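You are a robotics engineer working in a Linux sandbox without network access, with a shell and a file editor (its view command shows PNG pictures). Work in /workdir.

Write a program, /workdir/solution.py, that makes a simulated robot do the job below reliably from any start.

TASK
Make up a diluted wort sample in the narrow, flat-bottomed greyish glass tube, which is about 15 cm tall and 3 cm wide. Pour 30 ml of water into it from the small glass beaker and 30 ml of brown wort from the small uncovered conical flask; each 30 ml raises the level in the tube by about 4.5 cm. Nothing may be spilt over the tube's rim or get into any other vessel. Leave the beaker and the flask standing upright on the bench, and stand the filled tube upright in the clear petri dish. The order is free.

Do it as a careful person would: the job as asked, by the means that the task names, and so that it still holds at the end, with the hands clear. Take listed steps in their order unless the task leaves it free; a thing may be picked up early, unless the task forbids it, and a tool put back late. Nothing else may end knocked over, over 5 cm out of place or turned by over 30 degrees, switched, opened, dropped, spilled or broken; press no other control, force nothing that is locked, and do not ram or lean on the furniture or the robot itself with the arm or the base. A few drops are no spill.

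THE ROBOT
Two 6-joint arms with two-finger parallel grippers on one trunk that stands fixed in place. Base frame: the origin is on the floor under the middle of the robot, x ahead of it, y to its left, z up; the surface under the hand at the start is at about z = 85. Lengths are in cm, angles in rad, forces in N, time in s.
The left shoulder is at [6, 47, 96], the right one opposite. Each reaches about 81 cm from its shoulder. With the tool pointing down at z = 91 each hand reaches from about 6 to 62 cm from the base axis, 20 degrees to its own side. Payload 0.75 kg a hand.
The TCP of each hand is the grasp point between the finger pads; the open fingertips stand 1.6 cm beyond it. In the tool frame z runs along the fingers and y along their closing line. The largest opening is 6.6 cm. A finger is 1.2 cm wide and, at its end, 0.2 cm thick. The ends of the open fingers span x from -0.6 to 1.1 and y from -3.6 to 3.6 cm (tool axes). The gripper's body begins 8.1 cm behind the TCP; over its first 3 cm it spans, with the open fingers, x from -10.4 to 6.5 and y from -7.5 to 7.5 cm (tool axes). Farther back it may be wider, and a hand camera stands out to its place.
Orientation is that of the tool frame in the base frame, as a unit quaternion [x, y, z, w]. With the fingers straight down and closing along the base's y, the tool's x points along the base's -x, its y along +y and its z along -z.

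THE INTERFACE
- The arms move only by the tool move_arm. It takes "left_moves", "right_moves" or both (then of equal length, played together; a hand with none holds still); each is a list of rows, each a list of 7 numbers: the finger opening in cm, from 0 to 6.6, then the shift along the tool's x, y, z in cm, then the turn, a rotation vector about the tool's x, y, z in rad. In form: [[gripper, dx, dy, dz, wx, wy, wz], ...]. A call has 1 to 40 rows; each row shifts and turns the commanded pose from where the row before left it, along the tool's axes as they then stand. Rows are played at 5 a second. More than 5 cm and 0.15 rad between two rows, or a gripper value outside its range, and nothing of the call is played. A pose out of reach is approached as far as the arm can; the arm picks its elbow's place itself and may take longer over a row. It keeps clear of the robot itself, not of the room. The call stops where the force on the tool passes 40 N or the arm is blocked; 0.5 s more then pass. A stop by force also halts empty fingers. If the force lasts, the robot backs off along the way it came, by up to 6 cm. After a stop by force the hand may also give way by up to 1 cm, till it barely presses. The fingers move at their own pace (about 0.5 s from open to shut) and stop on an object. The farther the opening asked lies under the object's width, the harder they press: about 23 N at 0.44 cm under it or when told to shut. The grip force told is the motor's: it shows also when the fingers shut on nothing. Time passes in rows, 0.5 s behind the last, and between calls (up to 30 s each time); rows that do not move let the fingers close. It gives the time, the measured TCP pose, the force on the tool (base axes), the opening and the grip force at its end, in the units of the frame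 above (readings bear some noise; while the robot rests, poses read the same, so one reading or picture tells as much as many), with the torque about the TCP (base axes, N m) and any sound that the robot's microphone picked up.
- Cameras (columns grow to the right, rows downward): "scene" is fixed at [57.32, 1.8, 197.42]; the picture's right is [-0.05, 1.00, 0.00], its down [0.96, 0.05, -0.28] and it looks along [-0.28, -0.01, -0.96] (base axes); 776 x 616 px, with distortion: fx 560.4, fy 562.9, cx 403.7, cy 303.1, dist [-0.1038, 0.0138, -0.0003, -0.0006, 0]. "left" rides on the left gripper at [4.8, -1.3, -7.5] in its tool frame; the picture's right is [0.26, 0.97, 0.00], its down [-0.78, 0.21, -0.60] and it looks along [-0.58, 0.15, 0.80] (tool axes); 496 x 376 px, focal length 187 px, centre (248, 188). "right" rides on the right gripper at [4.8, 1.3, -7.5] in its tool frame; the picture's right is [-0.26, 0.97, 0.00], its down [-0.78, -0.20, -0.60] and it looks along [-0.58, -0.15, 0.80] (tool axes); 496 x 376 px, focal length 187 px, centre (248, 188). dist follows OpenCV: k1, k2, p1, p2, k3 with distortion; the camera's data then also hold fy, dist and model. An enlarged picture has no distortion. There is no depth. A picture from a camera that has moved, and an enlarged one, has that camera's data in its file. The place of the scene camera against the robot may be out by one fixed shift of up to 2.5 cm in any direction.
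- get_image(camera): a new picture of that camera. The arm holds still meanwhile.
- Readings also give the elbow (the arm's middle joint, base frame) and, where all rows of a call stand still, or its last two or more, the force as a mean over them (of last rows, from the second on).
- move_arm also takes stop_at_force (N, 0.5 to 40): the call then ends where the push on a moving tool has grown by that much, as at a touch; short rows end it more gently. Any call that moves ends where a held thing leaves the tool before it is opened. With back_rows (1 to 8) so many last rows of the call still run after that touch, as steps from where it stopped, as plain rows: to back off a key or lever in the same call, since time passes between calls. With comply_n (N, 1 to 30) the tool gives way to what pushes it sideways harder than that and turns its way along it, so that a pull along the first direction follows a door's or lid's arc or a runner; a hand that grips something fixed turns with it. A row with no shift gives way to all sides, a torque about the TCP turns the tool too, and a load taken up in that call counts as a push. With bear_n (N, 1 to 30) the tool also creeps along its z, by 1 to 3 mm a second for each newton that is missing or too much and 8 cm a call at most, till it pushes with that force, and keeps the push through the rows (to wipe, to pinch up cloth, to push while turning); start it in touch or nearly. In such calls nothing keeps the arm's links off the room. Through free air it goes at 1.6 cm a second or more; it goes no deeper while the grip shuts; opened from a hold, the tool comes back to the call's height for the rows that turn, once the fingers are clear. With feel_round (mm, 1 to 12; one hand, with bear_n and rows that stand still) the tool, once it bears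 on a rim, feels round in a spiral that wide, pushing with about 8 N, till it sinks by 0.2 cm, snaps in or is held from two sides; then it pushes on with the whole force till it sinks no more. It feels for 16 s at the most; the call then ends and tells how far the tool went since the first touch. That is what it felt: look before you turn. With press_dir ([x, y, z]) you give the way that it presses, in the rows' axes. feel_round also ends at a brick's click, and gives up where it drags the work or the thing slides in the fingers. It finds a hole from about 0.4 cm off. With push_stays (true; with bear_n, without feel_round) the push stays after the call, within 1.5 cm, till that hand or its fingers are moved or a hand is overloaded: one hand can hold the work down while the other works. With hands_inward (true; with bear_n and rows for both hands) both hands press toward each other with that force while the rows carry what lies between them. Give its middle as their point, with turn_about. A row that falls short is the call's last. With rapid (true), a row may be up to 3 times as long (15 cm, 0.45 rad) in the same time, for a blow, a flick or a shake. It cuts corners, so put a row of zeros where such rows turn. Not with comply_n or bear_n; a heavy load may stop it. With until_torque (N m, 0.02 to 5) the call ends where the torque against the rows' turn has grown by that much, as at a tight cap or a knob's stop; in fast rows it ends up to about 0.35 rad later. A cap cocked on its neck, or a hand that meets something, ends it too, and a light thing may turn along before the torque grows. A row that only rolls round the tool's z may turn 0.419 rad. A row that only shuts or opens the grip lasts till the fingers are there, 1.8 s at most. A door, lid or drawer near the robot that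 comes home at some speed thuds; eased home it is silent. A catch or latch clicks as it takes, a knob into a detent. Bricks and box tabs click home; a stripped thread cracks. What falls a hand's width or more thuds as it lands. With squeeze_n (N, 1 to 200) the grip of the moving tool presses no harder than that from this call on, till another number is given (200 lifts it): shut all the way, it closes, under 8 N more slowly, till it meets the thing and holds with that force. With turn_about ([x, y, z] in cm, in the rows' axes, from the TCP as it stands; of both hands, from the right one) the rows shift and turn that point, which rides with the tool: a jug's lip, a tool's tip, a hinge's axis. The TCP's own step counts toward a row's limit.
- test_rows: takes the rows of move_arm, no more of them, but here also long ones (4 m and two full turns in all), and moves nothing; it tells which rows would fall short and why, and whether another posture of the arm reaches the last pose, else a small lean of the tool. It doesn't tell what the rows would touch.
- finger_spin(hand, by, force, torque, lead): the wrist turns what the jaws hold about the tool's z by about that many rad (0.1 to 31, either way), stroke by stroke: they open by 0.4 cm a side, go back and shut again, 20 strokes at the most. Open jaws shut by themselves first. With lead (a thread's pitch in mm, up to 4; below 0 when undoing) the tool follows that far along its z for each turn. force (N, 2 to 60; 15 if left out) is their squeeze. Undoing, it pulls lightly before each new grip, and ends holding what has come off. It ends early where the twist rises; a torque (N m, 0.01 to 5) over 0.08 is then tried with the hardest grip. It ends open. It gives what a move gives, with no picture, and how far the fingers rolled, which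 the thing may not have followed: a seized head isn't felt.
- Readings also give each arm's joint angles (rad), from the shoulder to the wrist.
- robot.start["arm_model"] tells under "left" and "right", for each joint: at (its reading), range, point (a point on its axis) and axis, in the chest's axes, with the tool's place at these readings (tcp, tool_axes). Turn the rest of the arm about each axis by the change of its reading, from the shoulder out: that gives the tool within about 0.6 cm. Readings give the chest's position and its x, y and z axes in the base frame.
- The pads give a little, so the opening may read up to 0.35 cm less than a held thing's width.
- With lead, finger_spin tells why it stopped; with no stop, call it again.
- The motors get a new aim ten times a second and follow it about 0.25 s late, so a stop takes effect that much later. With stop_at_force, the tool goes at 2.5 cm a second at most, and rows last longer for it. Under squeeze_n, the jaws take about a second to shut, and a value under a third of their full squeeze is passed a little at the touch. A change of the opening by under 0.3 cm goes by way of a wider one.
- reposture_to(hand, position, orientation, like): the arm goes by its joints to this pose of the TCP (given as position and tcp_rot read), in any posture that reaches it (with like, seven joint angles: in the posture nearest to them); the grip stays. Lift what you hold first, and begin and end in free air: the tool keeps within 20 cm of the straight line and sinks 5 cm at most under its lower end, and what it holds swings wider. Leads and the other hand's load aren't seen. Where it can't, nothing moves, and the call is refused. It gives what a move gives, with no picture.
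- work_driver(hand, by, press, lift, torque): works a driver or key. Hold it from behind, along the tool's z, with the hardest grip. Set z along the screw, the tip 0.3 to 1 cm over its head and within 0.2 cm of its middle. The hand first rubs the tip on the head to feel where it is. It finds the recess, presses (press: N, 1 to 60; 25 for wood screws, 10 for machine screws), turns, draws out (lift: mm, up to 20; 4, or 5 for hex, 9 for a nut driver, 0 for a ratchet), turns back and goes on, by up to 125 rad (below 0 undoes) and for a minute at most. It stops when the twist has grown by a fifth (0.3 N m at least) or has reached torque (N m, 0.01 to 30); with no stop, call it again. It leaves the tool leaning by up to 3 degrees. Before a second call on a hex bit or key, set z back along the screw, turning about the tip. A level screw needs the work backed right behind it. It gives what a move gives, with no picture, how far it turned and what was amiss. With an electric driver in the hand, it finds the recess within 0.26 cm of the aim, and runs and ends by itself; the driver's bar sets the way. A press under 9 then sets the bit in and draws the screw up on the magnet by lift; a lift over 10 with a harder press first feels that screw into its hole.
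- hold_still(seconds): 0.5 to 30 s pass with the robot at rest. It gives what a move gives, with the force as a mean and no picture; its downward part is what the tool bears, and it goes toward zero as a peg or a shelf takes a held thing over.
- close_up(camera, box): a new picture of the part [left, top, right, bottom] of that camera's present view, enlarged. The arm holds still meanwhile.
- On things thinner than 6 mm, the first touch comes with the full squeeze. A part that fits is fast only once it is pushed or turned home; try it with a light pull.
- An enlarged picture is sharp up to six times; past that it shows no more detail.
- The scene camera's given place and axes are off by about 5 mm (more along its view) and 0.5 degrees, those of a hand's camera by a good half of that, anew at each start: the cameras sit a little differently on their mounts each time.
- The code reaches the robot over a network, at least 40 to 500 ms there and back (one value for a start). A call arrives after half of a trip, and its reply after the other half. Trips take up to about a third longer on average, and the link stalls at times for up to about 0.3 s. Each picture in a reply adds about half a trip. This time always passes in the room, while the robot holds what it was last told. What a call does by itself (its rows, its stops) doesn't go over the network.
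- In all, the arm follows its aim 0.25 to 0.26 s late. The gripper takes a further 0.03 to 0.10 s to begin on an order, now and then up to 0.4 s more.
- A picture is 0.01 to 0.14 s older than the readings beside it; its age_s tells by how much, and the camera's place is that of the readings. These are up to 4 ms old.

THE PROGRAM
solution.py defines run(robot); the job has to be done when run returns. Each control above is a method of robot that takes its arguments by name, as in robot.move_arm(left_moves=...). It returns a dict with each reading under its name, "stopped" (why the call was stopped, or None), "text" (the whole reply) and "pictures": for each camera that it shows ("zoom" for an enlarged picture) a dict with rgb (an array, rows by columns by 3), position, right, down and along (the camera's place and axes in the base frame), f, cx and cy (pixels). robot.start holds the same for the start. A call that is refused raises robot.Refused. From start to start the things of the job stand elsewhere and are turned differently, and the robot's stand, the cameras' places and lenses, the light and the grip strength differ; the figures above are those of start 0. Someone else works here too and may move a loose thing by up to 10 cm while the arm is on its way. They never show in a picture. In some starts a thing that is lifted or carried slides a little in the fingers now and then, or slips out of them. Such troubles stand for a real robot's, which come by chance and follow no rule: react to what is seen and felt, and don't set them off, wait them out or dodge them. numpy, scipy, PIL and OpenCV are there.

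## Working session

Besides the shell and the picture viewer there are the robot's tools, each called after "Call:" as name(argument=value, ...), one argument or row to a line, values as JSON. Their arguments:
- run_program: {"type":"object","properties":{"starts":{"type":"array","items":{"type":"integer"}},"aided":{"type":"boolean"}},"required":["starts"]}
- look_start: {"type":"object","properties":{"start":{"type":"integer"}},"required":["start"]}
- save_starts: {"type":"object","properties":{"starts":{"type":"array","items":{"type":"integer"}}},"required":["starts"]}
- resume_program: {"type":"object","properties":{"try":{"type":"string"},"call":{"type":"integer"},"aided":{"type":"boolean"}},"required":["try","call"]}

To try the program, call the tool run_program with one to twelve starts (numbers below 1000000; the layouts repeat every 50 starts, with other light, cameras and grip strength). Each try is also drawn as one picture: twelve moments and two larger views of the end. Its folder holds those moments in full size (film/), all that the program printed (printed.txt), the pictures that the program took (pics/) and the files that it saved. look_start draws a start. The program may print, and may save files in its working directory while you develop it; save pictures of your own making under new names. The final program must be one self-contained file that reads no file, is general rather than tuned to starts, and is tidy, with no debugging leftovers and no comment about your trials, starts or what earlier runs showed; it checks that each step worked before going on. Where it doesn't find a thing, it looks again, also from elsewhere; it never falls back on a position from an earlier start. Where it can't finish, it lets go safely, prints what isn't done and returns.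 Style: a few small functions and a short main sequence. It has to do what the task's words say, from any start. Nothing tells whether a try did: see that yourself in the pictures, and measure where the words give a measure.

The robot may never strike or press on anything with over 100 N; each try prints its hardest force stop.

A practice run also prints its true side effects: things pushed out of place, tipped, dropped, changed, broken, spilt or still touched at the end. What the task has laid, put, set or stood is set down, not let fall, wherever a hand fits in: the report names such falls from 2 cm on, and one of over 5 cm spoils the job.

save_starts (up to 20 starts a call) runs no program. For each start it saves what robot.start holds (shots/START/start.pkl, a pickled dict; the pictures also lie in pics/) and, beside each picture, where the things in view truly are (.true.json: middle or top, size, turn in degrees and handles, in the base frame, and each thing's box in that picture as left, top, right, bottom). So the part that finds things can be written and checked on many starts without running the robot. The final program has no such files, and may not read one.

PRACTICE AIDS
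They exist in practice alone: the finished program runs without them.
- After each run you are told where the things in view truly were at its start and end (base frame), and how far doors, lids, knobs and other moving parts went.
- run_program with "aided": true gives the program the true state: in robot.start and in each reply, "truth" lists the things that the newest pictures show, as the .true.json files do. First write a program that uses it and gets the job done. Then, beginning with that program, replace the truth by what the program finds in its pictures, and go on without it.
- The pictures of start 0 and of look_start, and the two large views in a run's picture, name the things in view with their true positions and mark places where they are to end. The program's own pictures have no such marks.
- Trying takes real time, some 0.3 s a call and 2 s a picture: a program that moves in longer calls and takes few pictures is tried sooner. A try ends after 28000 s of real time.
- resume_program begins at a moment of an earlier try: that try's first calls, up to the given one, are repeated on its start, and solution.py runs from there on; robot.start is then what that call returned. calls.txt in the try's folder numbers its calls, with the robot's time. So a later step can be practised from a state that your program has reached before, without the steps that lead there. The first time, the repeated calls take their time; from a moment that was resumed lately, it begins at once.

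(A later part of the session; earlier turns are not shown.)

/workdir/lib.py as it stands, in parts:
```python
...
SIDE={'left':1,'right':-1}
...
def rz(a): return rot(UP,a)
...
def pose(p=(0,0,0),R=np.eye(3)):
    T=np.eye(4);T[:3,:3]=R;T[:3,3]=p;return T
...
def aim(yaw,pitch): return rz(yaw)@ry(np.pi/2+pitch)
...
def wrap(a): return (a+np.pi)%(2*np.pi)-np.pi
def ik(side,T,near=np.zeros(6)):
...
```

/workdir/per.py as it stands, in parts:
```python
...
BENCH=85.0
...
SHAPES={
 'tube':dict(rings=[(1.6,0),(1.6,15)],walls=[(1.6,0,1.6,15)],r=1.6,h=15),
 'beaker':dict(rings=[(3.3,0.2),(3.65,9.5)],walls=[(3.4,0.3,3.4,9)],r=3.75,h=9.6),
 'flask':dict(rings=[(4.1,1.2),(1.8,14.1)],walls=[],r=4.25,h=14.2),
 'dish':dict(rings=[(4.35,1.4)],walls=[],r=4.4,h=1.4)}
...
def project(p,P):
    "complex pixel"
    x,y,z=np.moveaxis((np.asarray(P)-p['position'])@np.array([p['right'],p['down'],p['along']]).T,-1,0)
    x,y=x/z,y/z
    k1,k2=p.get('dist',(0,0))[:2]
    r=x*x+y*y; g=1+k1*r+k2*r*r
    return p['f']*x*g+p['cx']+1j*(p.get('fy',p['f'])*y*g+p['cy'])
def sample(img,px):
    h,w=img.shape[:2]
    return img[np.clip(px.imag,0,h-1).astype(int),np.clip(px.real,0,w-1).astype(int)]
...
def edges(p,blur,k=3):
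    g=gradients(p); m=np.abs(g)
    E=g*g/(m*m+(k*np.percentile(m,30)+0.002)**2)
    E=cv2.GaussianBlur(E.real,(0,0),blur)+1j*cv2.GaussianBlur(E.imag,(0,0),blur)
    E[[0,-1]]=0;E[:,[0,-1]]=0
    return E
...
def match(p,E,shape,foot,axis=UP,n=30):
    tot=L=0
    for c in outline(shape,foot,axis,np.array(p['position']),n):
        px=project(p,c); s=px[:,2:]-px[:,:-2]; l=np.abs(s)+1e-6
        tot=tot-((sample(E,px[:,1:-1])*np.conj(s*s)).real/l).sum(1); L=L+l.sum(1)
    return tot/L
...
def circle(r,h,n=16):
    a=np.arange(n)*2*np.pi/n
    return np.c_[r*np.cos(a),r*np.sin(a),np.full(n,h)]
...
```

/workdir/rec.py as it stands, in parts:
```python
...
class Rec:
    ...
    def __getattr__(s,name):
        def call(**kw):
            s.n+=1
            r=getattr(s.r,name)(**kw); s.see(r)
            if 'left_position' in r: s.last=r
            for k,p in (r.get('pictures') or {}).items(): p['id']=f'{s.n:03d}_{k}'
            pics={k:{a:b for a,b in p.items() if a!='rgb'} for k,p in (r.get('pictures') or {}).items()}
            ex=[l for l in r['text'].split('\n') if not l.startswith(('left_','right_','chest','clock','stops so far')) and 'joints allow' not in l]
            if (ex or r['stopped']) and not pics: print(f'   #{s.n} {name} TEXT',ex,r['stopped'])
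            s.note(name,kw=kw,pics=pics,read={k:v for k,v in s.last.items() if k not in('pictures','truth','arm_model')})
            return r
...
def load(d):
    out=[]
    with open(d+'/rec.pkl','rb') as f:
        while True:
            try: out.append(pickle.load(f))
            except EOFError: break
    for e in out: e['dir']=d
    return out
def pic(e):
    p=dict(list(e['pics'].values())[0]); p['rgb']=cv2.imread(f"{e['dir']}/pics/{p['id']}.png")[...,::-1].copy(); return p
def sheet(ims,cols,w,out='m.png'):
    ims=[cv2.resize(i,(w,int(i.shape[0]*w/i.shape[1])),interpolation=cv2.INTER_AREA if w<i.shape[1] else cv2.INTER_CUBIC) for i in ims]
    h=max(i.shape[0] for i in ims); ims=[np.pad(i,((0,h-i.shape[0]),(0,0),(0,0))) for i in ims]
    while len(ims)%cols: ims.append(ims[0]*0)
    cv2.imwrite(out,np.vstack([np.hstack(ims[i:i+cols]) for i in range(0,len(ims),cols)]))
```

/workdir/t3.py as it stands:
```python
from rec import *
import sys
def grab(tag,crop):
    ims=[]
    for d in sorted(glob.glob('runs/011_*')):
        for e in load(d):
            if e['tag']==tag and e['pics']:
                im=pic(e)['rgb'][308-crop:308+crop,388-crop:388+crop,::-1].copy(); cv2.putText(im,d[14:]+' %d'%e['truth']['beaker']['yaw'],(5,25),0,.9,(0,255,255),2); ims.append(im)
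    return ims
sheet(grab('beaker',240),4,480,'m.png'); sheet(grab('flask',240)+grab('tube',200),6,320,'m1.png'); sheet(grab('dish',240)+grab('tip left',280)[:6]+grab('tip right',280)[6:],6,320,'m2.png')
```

View /workdir/m.png

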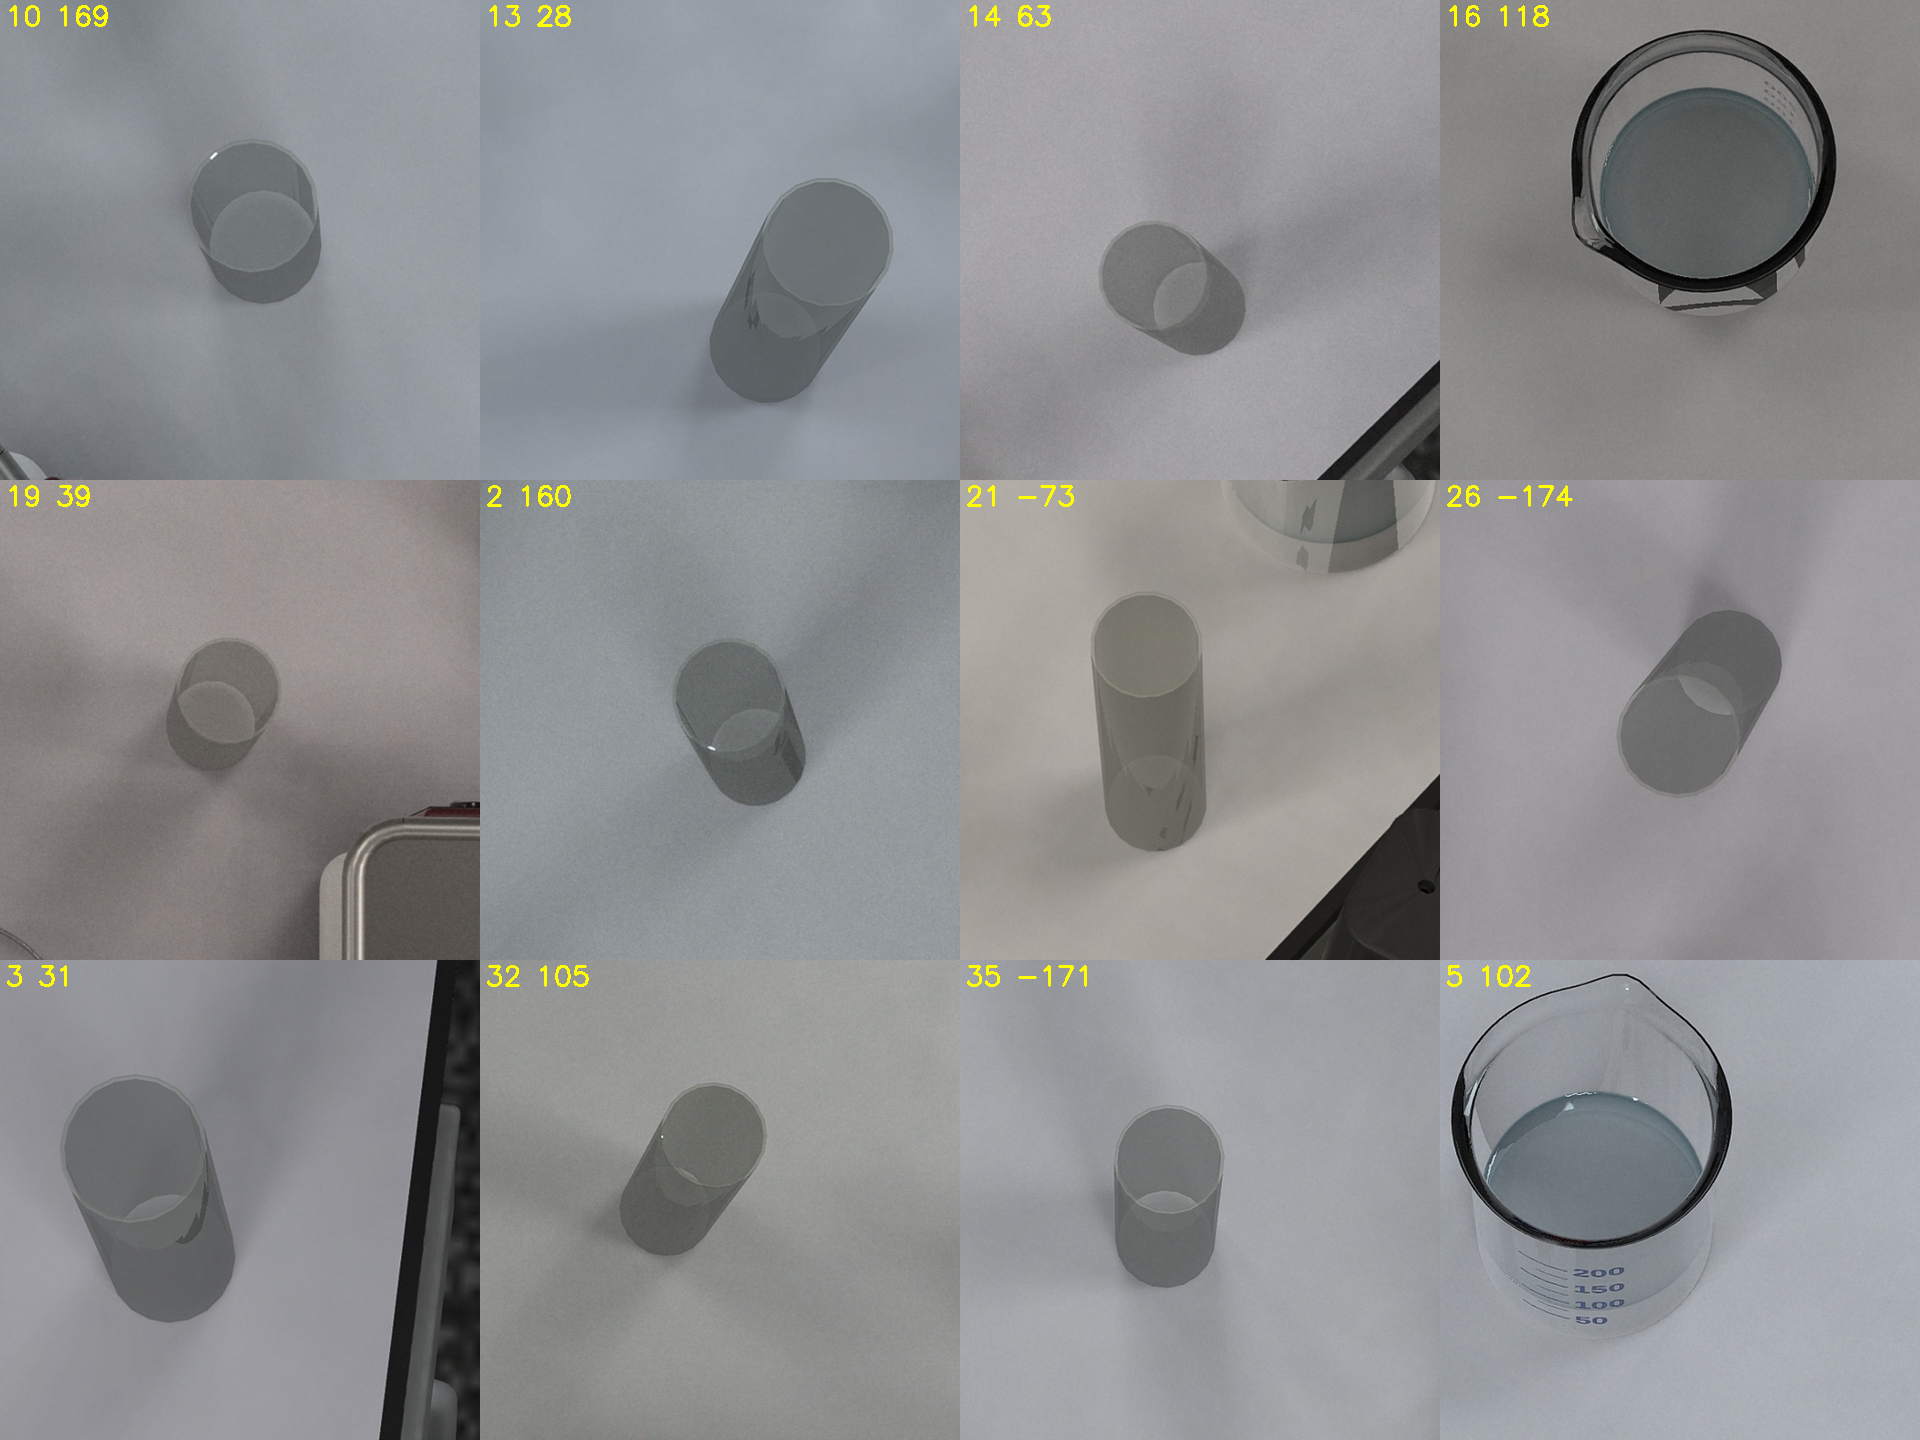

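View /workdir/m1.png

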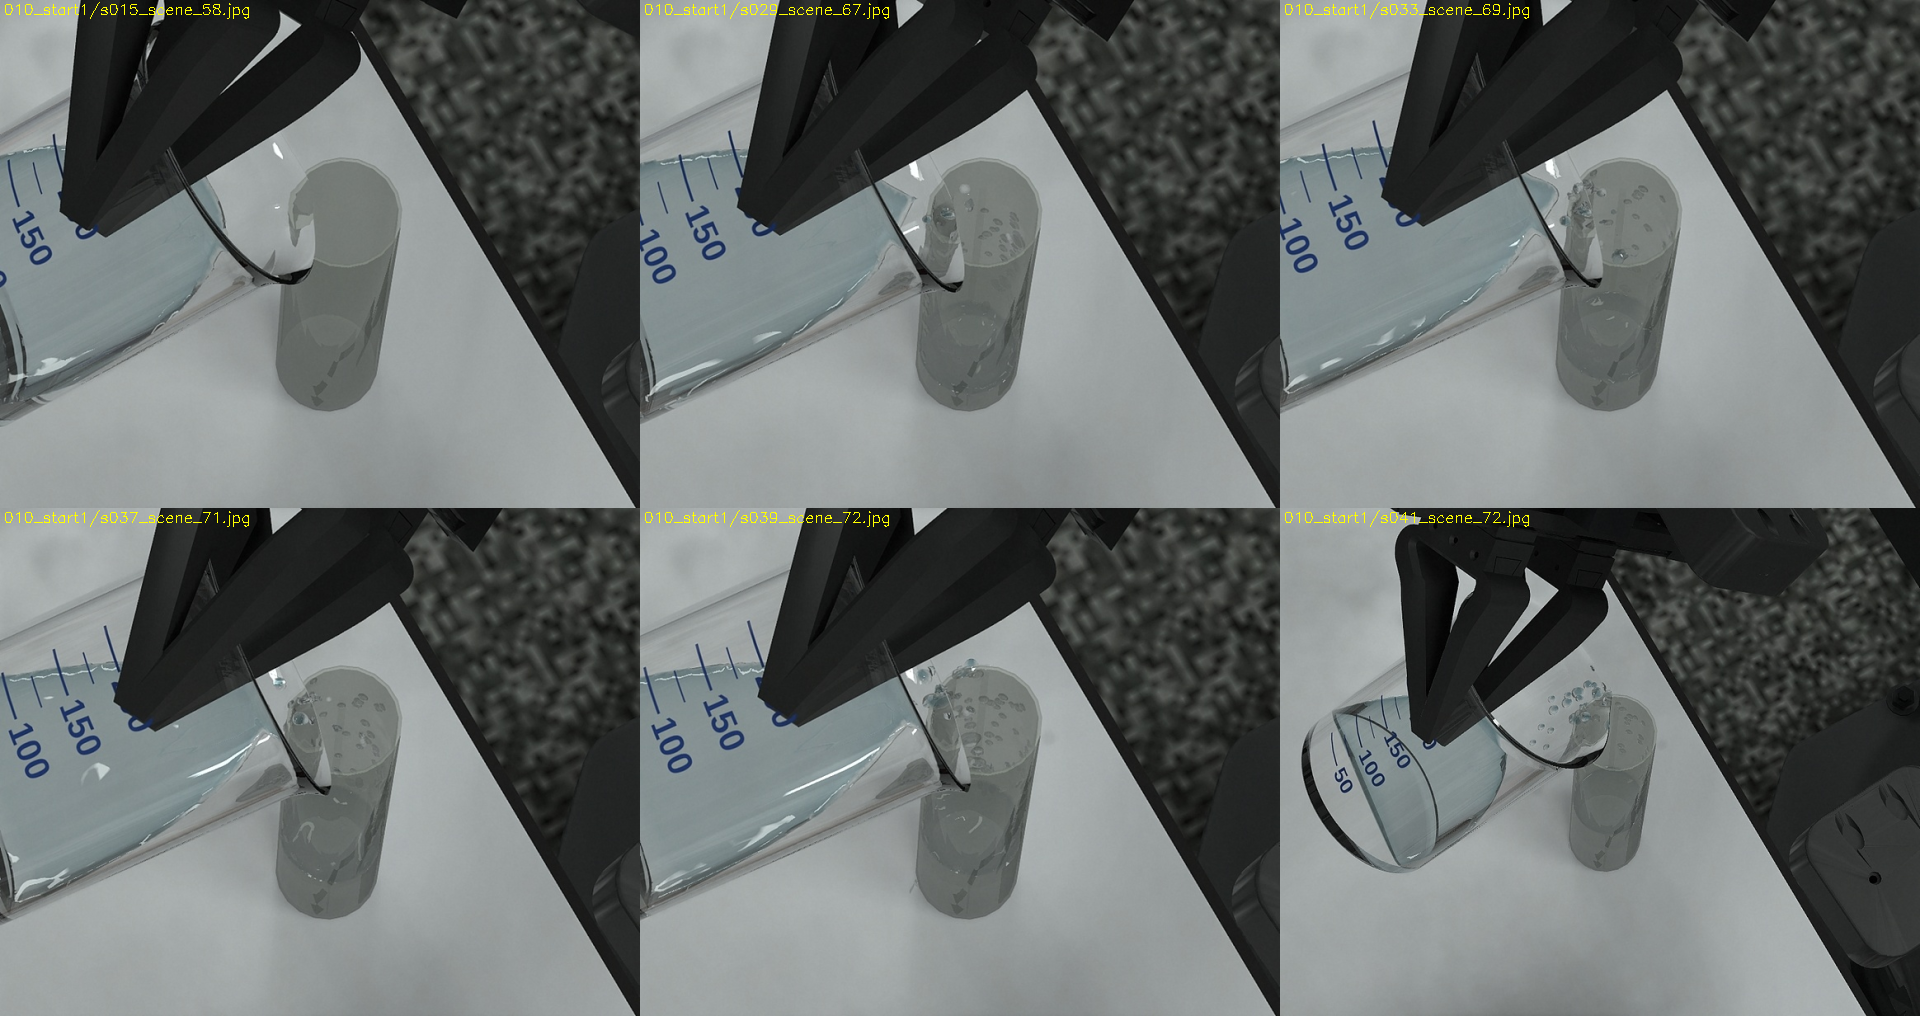

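View /workdir/m2.png

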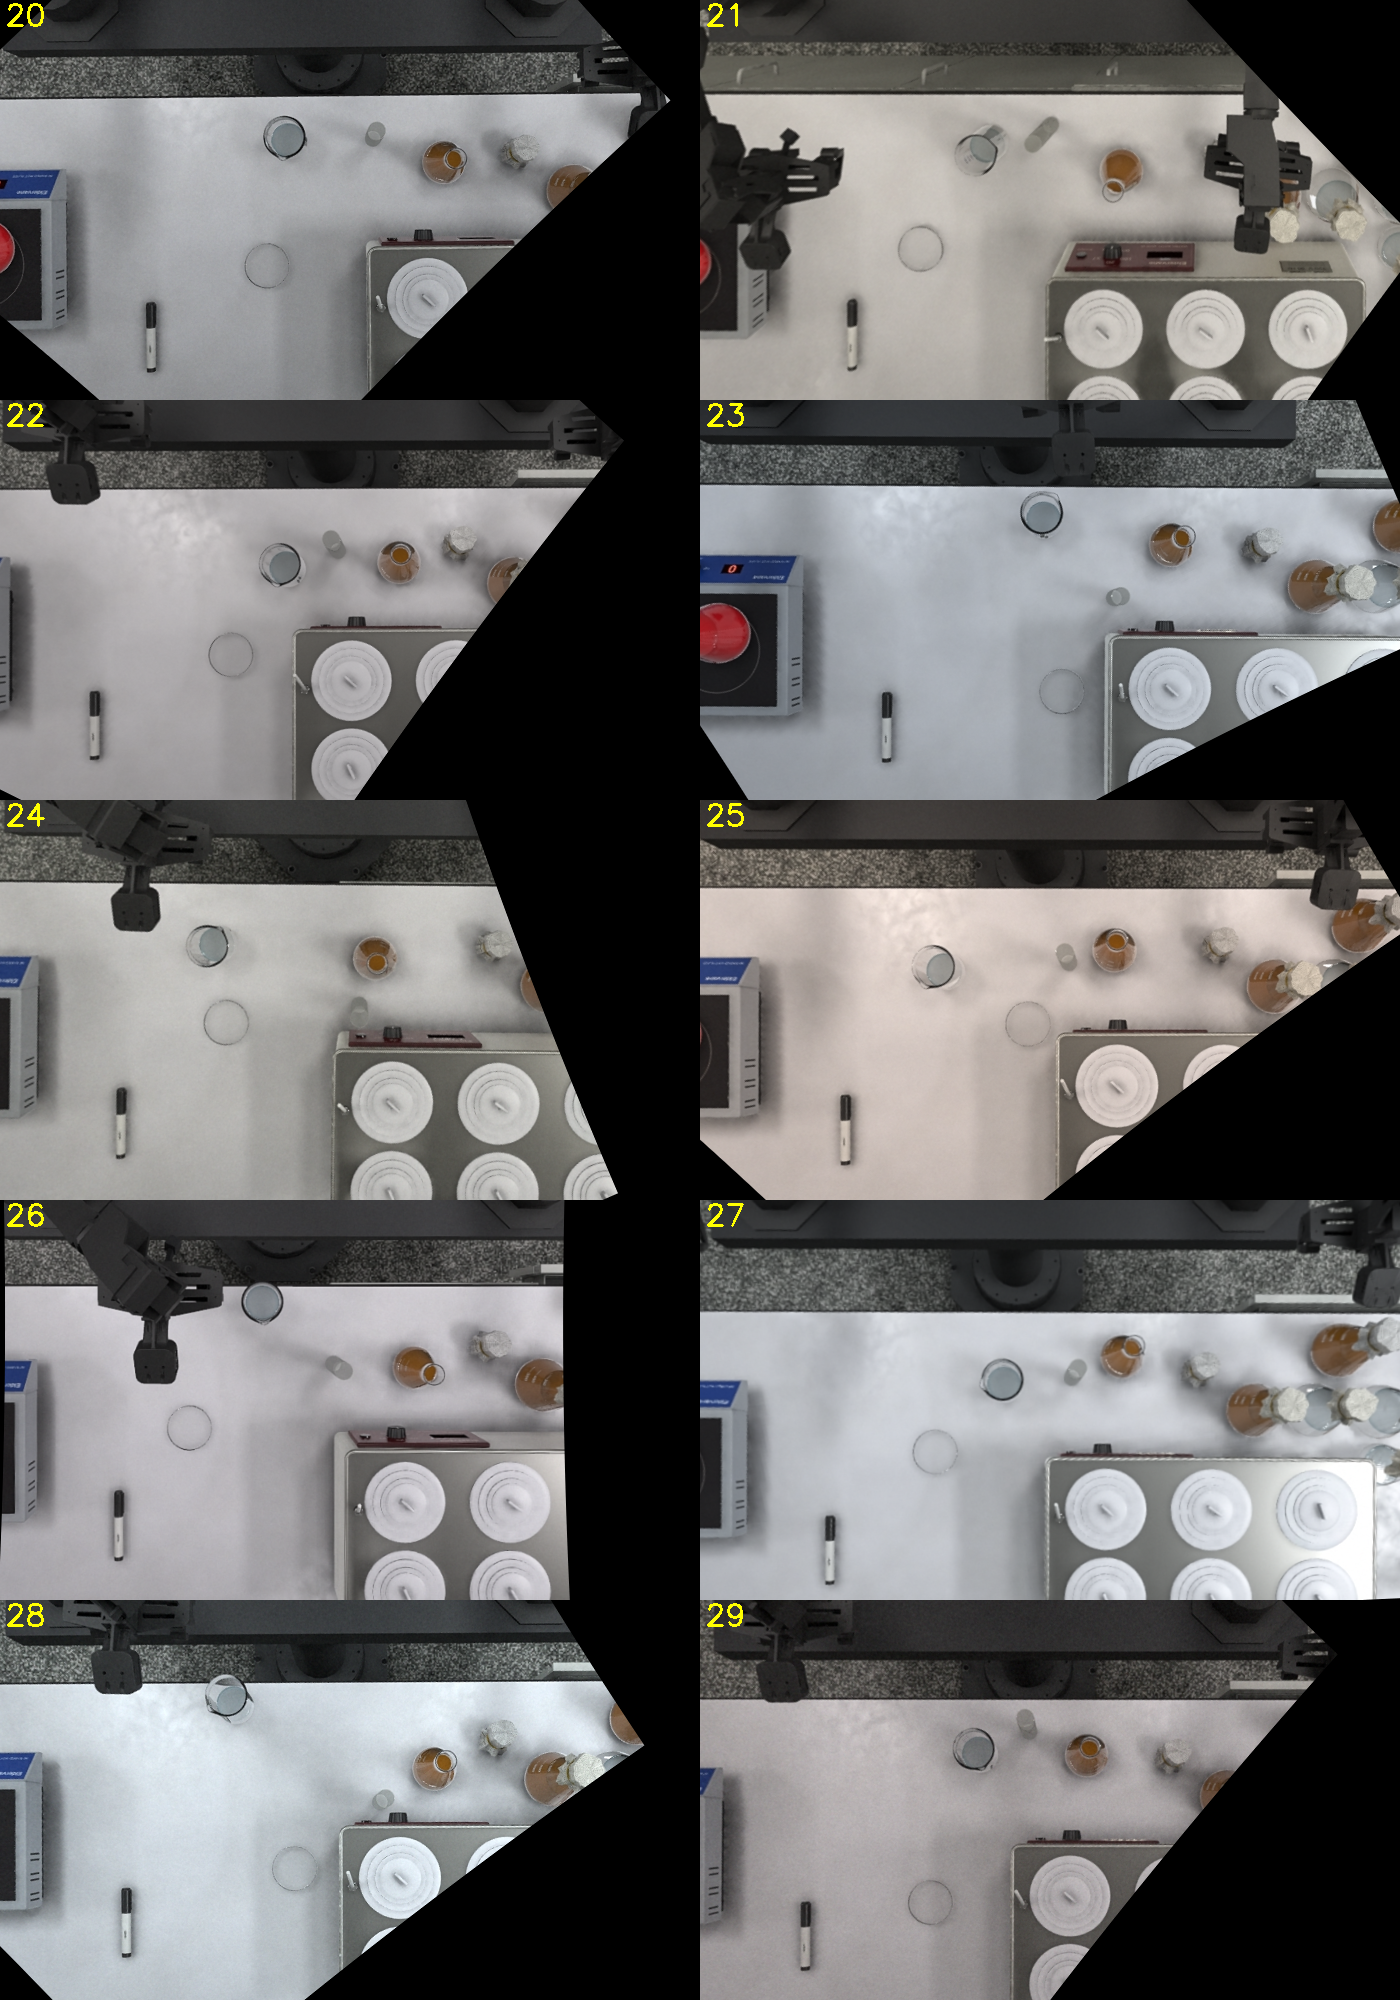

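```bash
cd /workdir; cat runs/011_start10/calls.txt | head -8; python - <<'E'
import re
s=open('rec.py').read()
s=s.replace("""    for e in out: e['dir']=d
""","""    files=iter(sorted((f for f in glob.glob(d+'/pics/*.png') if '/000_' not in f),key=lambda f:int(os.path.basename(f).split('_')[0])))
    for e in out:
        e['dir']=d
        if e.get('pics'): e['file']=next(files)
""").replace("""cv2.imread(f"{e['dir']}/pics/{p['id']}.png")""","cv2.imread(e['file'])")
open('rec.py','w').write(s)
s=open('t3.py').read()
s=s[:s.index('sheet(grab')]+"sheet(grab('beaker',240)+grab('flask',240),6,320,'m.png'); sheet(grab('dish',240)[::2]+grab('tip left',280)[:6]+grab('tip right',280)[6:],6,250,'m2.png')\n"
open('t3.py','w').write(s)
E
python t3.py
```

```text
1 2.3 s reposture_to
2 4.6 s reposture_to
3 6.0 s move_arm
4 6.3 s get_image
5 6.8 s close_up
6 7.2 s close_up
7 7.6 s close_up
8 8.1 s close_up
```

View /workdir/m.png

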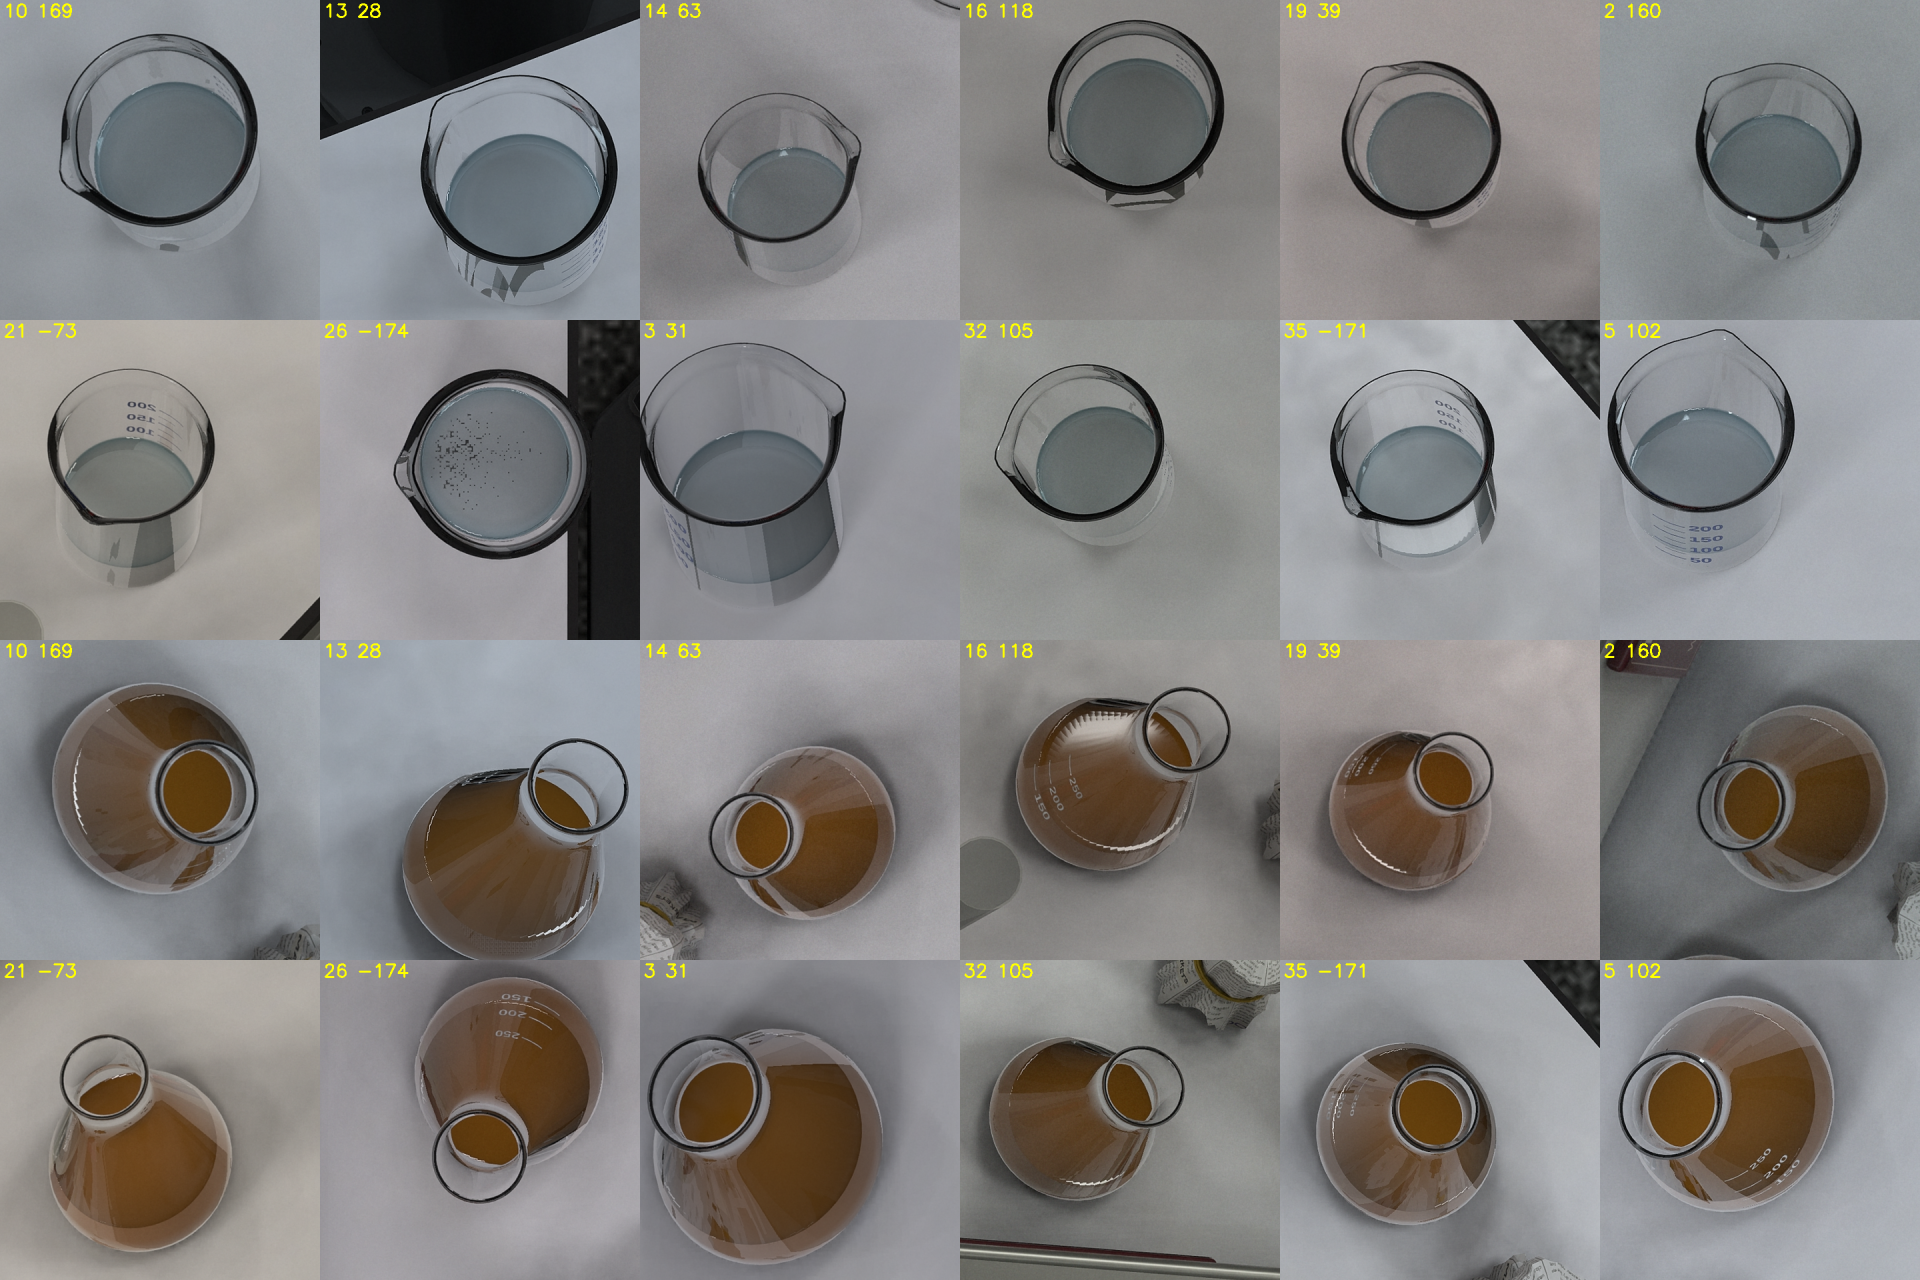

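View /workdir/m2.png

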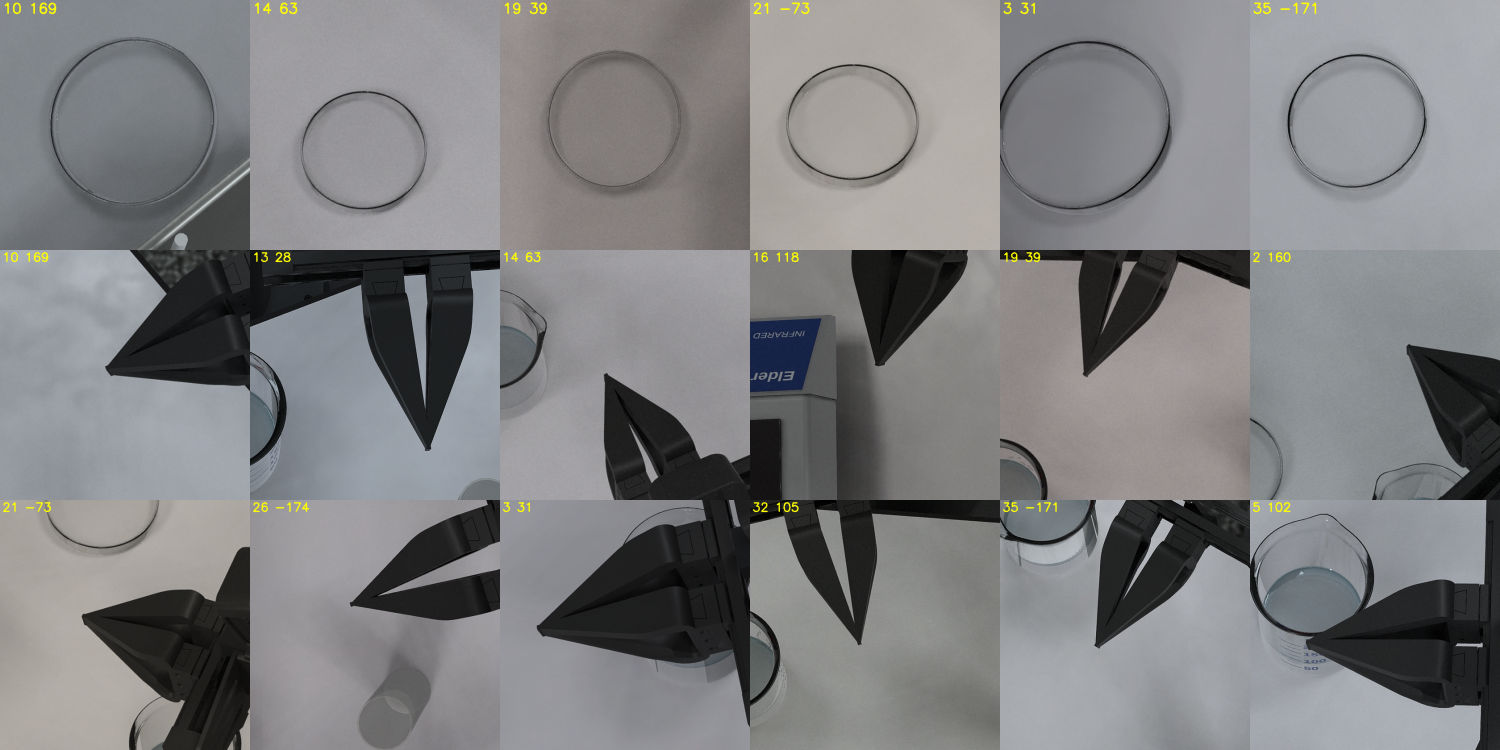

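```bash
cd /workdir; cat > t4.py <<'E'
from rec import *
from per import *
from scipy.spatial.transform import Rotation as Rot
def grid(c,h,st):
    X,Y=np.mgrid[-h:h+1e-6:st,-h:h+1e-6:st]; return np.c_[X.ravel(),Y.ravel(),0*X.ravel()]+[c[0],c[1],BENCH]
def tip(p,pos,R):
    "shift that brings the read fingertips onto the seen ones"
    v=p['rgb'].max(2); dark=(v<0.5*np.percentile(v,75)).astype(np.float32)
    dark=cv2.GaussianBlur(dark,(0,0),1.5)
    z=np.linspace(1.5,-1,10)
    ins=np.array([[x,0,t] for x in(-.5,.2,.9) for t in z])
    out=np.array([[x,y,1.8] for x in(-.5,.2,.9) for y in (-.1,0,.1)]+[[x,s*(0.5+(1.6-t)*.35),t] for x in (-.5,.9) for s in(1,-1) for t in z])
    S=grid([0,0],4,.06)*[1,1,0]
    f=lambda P: sample(dark,project(p,S[:,None]+pos+P@R.T)).mean(1)
    sc=f(ins)-f(out); i=sc.argmax(); return S[i,:2],sc[i]
pol=[]
for d in sorted(glob.glob('runs/011_*')):
    o=d[14:].ljust(3)
    for e in load(d):
        if not e['pics']: continue
        n=e['tag']; p=pic(e)
        if n in SHAPES:
            c=np.array(e['truth'][n]['centre']); E=edges(p,2); F=grid(c,3,.1); sh=SHAPES[n]
            if n=='beaker': sh=dict(rings=[(3.6,9.5)],walls=[])
            s=match(p,E,sh,F,n=60); F=grid(F[s.argmax()],.2,.03)
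            rs=np.arange(-.25,.26,.025); ss=np.array([match(p,E,dict(rings=[(sh['rings'][-1][0]+r,sh['rings'][-1][1])],walls=[]),F,n=90) for r in rs]); k,i=np.unravel_index(ss.argmax(),ss.shape)
            o+=f' | {n[0]} {F[i,:2]-c[:2]} {s.max():.2f} r{sh["rings"][-1][0]+rs[k]:.2f}'
            if n=='beaker':
                A,Rr=np.meshgrid(np.radians(np.arange(0,360,.4)+e['truth'][n]['yaw']),np.arange(4.6,3.0,-.02))
                u=project(p,F[i]+np.stack([Rr*np.cos(A),Rr*np.sin(A),0*A+9.5],-1)); im=sample(p['rgb'],u)[...,::-1].copy(); im[30,::4]=(0,255,0); im[::4,450]=(0,0,255); pol.append(im)
        if n.startswith('tip'):
            s=n[4:]; sh,q=tip(p,np.array(e['read'][s+'_position']),Rot.from_quat(e['read'][s+'_tcp_rot']).as_matrix()); o+=f' | {s[0]} {sh} {q:.2f}'
    print(o)
sheet(pol,2,900)
E
python t4.py
```

```text
10  | t [-0.52  0.08] 0.53 r1.55 | b [-0.43  0.06] 0.74 r3.40 | f [-0.82  0.27] 0.66 r1.85 | d [-0.42  0.24] 0.81 r4.35 | l [-0.4  -0.52] 0.68 | r [-1.6  1.1] 0.93
13  | t [2.18 1.22] 0.52 r1.57 | b [2.3  0.95] 0.65 r3.38 | f [2.07 1.55] 0.59 r1.90 | d [2.64 1.11] 0.82 r4.35 | l [3.08 1.52] 0.90 | r [1.46 2.6 ] 0.75
14  | t [-0.73  1.68] 0.51 r1.55 | b [-0.78  1.77] 0.61 r3.80 | f [-0.63  1.74] 0.68 r1.77 | d [-0.96  1.98] 0.82 r4.30 | l [-0.28  1.1 ] 0.80 | r [0.68 0.14] 0.70
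16  | t [-1.69  0.98] 0.51 r1.55 | b [-1.61  0.8 ] 0.72 r3.38 | f [-1.86  1.17] 0.60 r1.82 | d [-1.62  0.94] 0.69 r4.30 | l [-1.72  0.44] 0.69 | r [-1.48  0.86] 0.82
19  | t [-0.25 -0.65] 0.47 r1.55 | b [-0.31 -0.6 ] 0.77 r3.38 | f [-0.28 -0.4 ] 0.64 r1.80 | d [-0.29 -0.75] 0.60 r4.27 | l [-1.42 -1.9 ] 0.96 | r [-0.58 -1.12] 0.83
2   | t [-0.82  0.05] 0.47 r1.55 | b [-0.91  0.07] 0.64 r3.80 | f [-0.59 -0.03] 0.62 r1.82 | d [-0.99  0.04] 0.78 r4.30 | l [-2.44 -1.96] 0.69 | r [-0.76  0.26] 0.64
21  | t [0.85 1.21] 0.64 r1.55 | b [0.79 1.06] 0.55 r3.80 | f [1.07 1.25] 0.67 r1.82 | d [1.07 1.07] 0.88 r4.35 | l [2.18 0.68] 0.68 | r [1.4  0.98] 0.57
26  | t [-0.66 -0.59] 0.60 r1.57 | b [-0.75 -0.6 ] 0.76 r3.40 | f [-0.6  -0.34] 0.61 r1.80 | d [-0.69 -0.72] 0.85 r4.32 | l [ 0.26 -0.22] 0.91 | r [ 0.2  -1.48] 0.82
3   | t [1.98 0.48] 0.58 r1.55 | b [1.99 0.4 ] 0.55 r3.83 | f [2.14 0.36] 0.68 r1.80 | d [2.04 0.51] 0.87 r4.32 | l [1.7  0.38] 0.70 | r [2.72 0.14] 0.58
32  | t [-0.66 -0.96] 0.57 r1.57 | b [-0.64 -1.25] 0.69 r3.40 | f [-0.61 -0.6 ] 0.56 r1.82 | d [-0.45 -1.22] 0.65 r4.30 | l [-1.42 -1.72] 0.91 | r [-0.16 -1.48] 0.85
35  | t [ 0.84 -0.56] 0.62 r1.55 | b [ 0.8  -0.54] 0.61 r3.38 | f [ 0.79 -0.42] 0.71 r1.82 | d [ 0.81 -0.82] 0.88 r4.35 | l [ 1.46 -0.64] 0.76 | r [ 0.74 -0.58] 0.90
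5   | t [2.28 0.44] 0.57 r1.55 | b [2.43 0.59] 0.57 r3.38 | f [2.3 0.6] 0.66 r1.80 | d [2.51 0.61] 0.84 r4.35 | l [2.   0.86] 0.67 | r [2.12 1.82] 0.71
```

View /workdir/m.png

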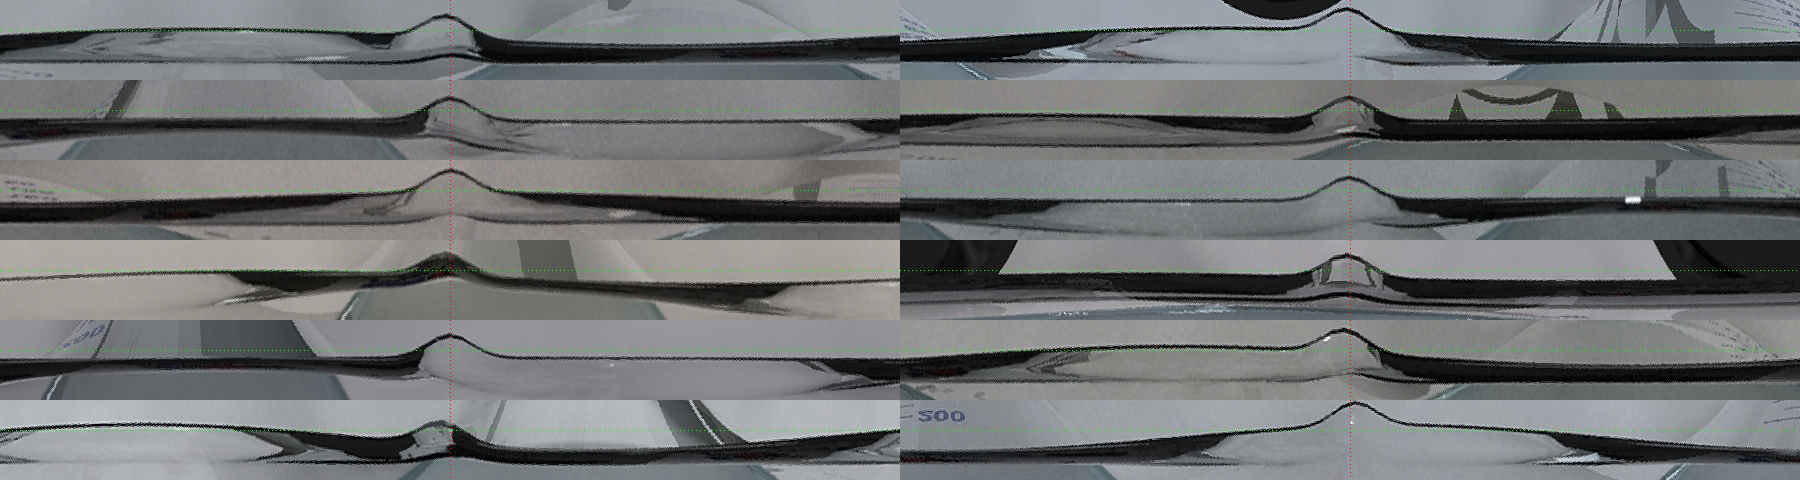

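```bash
cd /workdir; cat > t5.py <<'E'
exec(open('t4.py').read().split('pol=[]')[0])
ims=[]
for d,off in (('2',(-.85,.05)),('14',(-.75,1.75)),('19',(-.28,-.62)),('13',(2.2,1.15))):
    for e in load('runs/011_start'+d):
        if e['tag'].startswith('tip') and e['pics']:
            p=pic(e); s=e['tag'][4:]; pos=np.array(e['read'][s+'_position']); R=Rot.from_quat(e['read'][s+'_tcp_rot']).as_matrix()
            sh,q=tip(p,pos,R); im=p['rgb'][...,::-1].copy()
            for o,c in ((sh,(0,255,0)),(off,(0,0,255))):
                for u in project(p,pos+[*o,0]+np.array([[x,0,z] for x in(-.6,1.1) for z in(1.6,0,-2,-4,-6)])@R.T): cv2.circle(im,(int(u.real),int(u.imag)),5,c,-1)
            ims.append(im)
sheet(ims,4,420)
E
python t5.py
```

```text
(no output)
```

View /workdir/m.png

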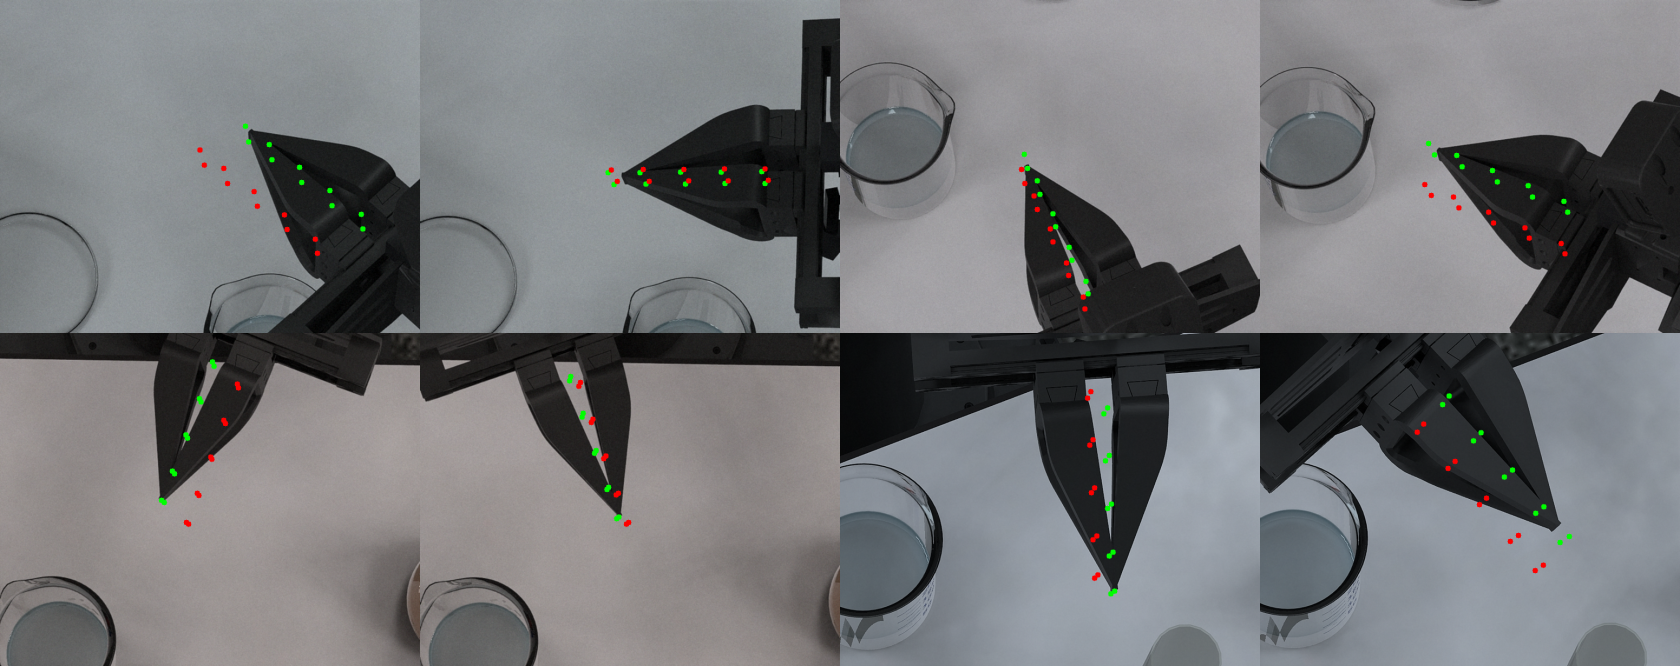

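```bash
cd /workdir; cat > solution.py <<'E'
import sys; sys.path.insert(0,'/workdir')
from lib import *
from rec import Rec
rad=np.radians
def run(robot):
    r=Rec(robot); sc=robot.start['pictures']['scene']; rng=np.random.default_rng(0)
    def to(side,T):
        q=ik(side,T,np.array([0,0,0,0,1.5,0])); k=-SIDE[side]
        if q[4]<0: q[3:]=wrap(q[3:]*[1,-1,1]+[np.pi,0,np.pi])
        try: r.reposture_to(hand=side,position=T[:3,3].tolist(),orientation=Rot.from_matrix(T[:3,:3]).as_quat().tolist(),like=np.insert(q*[k,1,1,k,1,k],2,0).tolist())
        except robot.Refused as e: print(e)
    def zoom(P):
        u=project(sc,P); hs=np.array([776,616])/12; u=np.clip(u,hs,[776,616]-hs)
        r.close_up(camera='scene',box=np.r_[u-hs,u+hs].tolist())
    home=lambda s: pose((14,25*SIDE[s],117),aim(-1.2*SIDE[s],np.pi/2))
    def rand(L):
        while True:
            p=rng.uniform([30,-15,104],[48,25,124]); b=np.arctan2(p[1]-47,p[0]-6)
            T=pose(p,aim(b+rng.uniform(-.9,.9),rng.uniform(0.1,1.4 if L else .7))@rz(rng.uniform(-1.4,1.4)))
            q=ik('left',T,np.array([0,0,0,0,1.5,0]))
            P=(T@np.array([[0,0,L+2,1],[6.5,0,-7,1],[0,7.5,-7,1],[0,-7.5,-7,1],[-10,0,-7,1]]).T).T
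            if q is not None and q[4]>.3 and q[4]<2 and q[2]>.6 and abs(q[3])<2.6 and abs(q[5])<2.8 and P[:,2].min()>107 and P[:,0].max()<52: return T
    for s in SIDE: to(s,home(s))
    r.move_arm(left_moves=[[0]*7])
    for i in range(12):
        T=rand(0); r.tag=''; to('left',T); r.tag='tip left'; zoom(r.last['left_position'])
    r.tag=''; to('left',home('left')); r.move_arm(left_moves=[[6.6]+[0]*6])
    r.tag='wide'; r.get_image(camera='scene')
    for k in range(2):
        r.tag=''; c=r.truth['tube']['centre']; G=pose((c[0],c[1],108),aim(np.arctan2(c[1]-47,c[0]-6),1.3)); to('left',G)
    d=G[:3,:3].T@[0,0,-1.03]
    r.move_arm(left_moves=[[6.6,*d,0,0,0]]*10+[[6.6]+[0]*6]*3+[[0]*7]*3+[[0,*-d,0,0,0]]*22)
    for i in range(36):
        r.tag='held'; to('left',rand(13))
E
```

```text
(no output)
```

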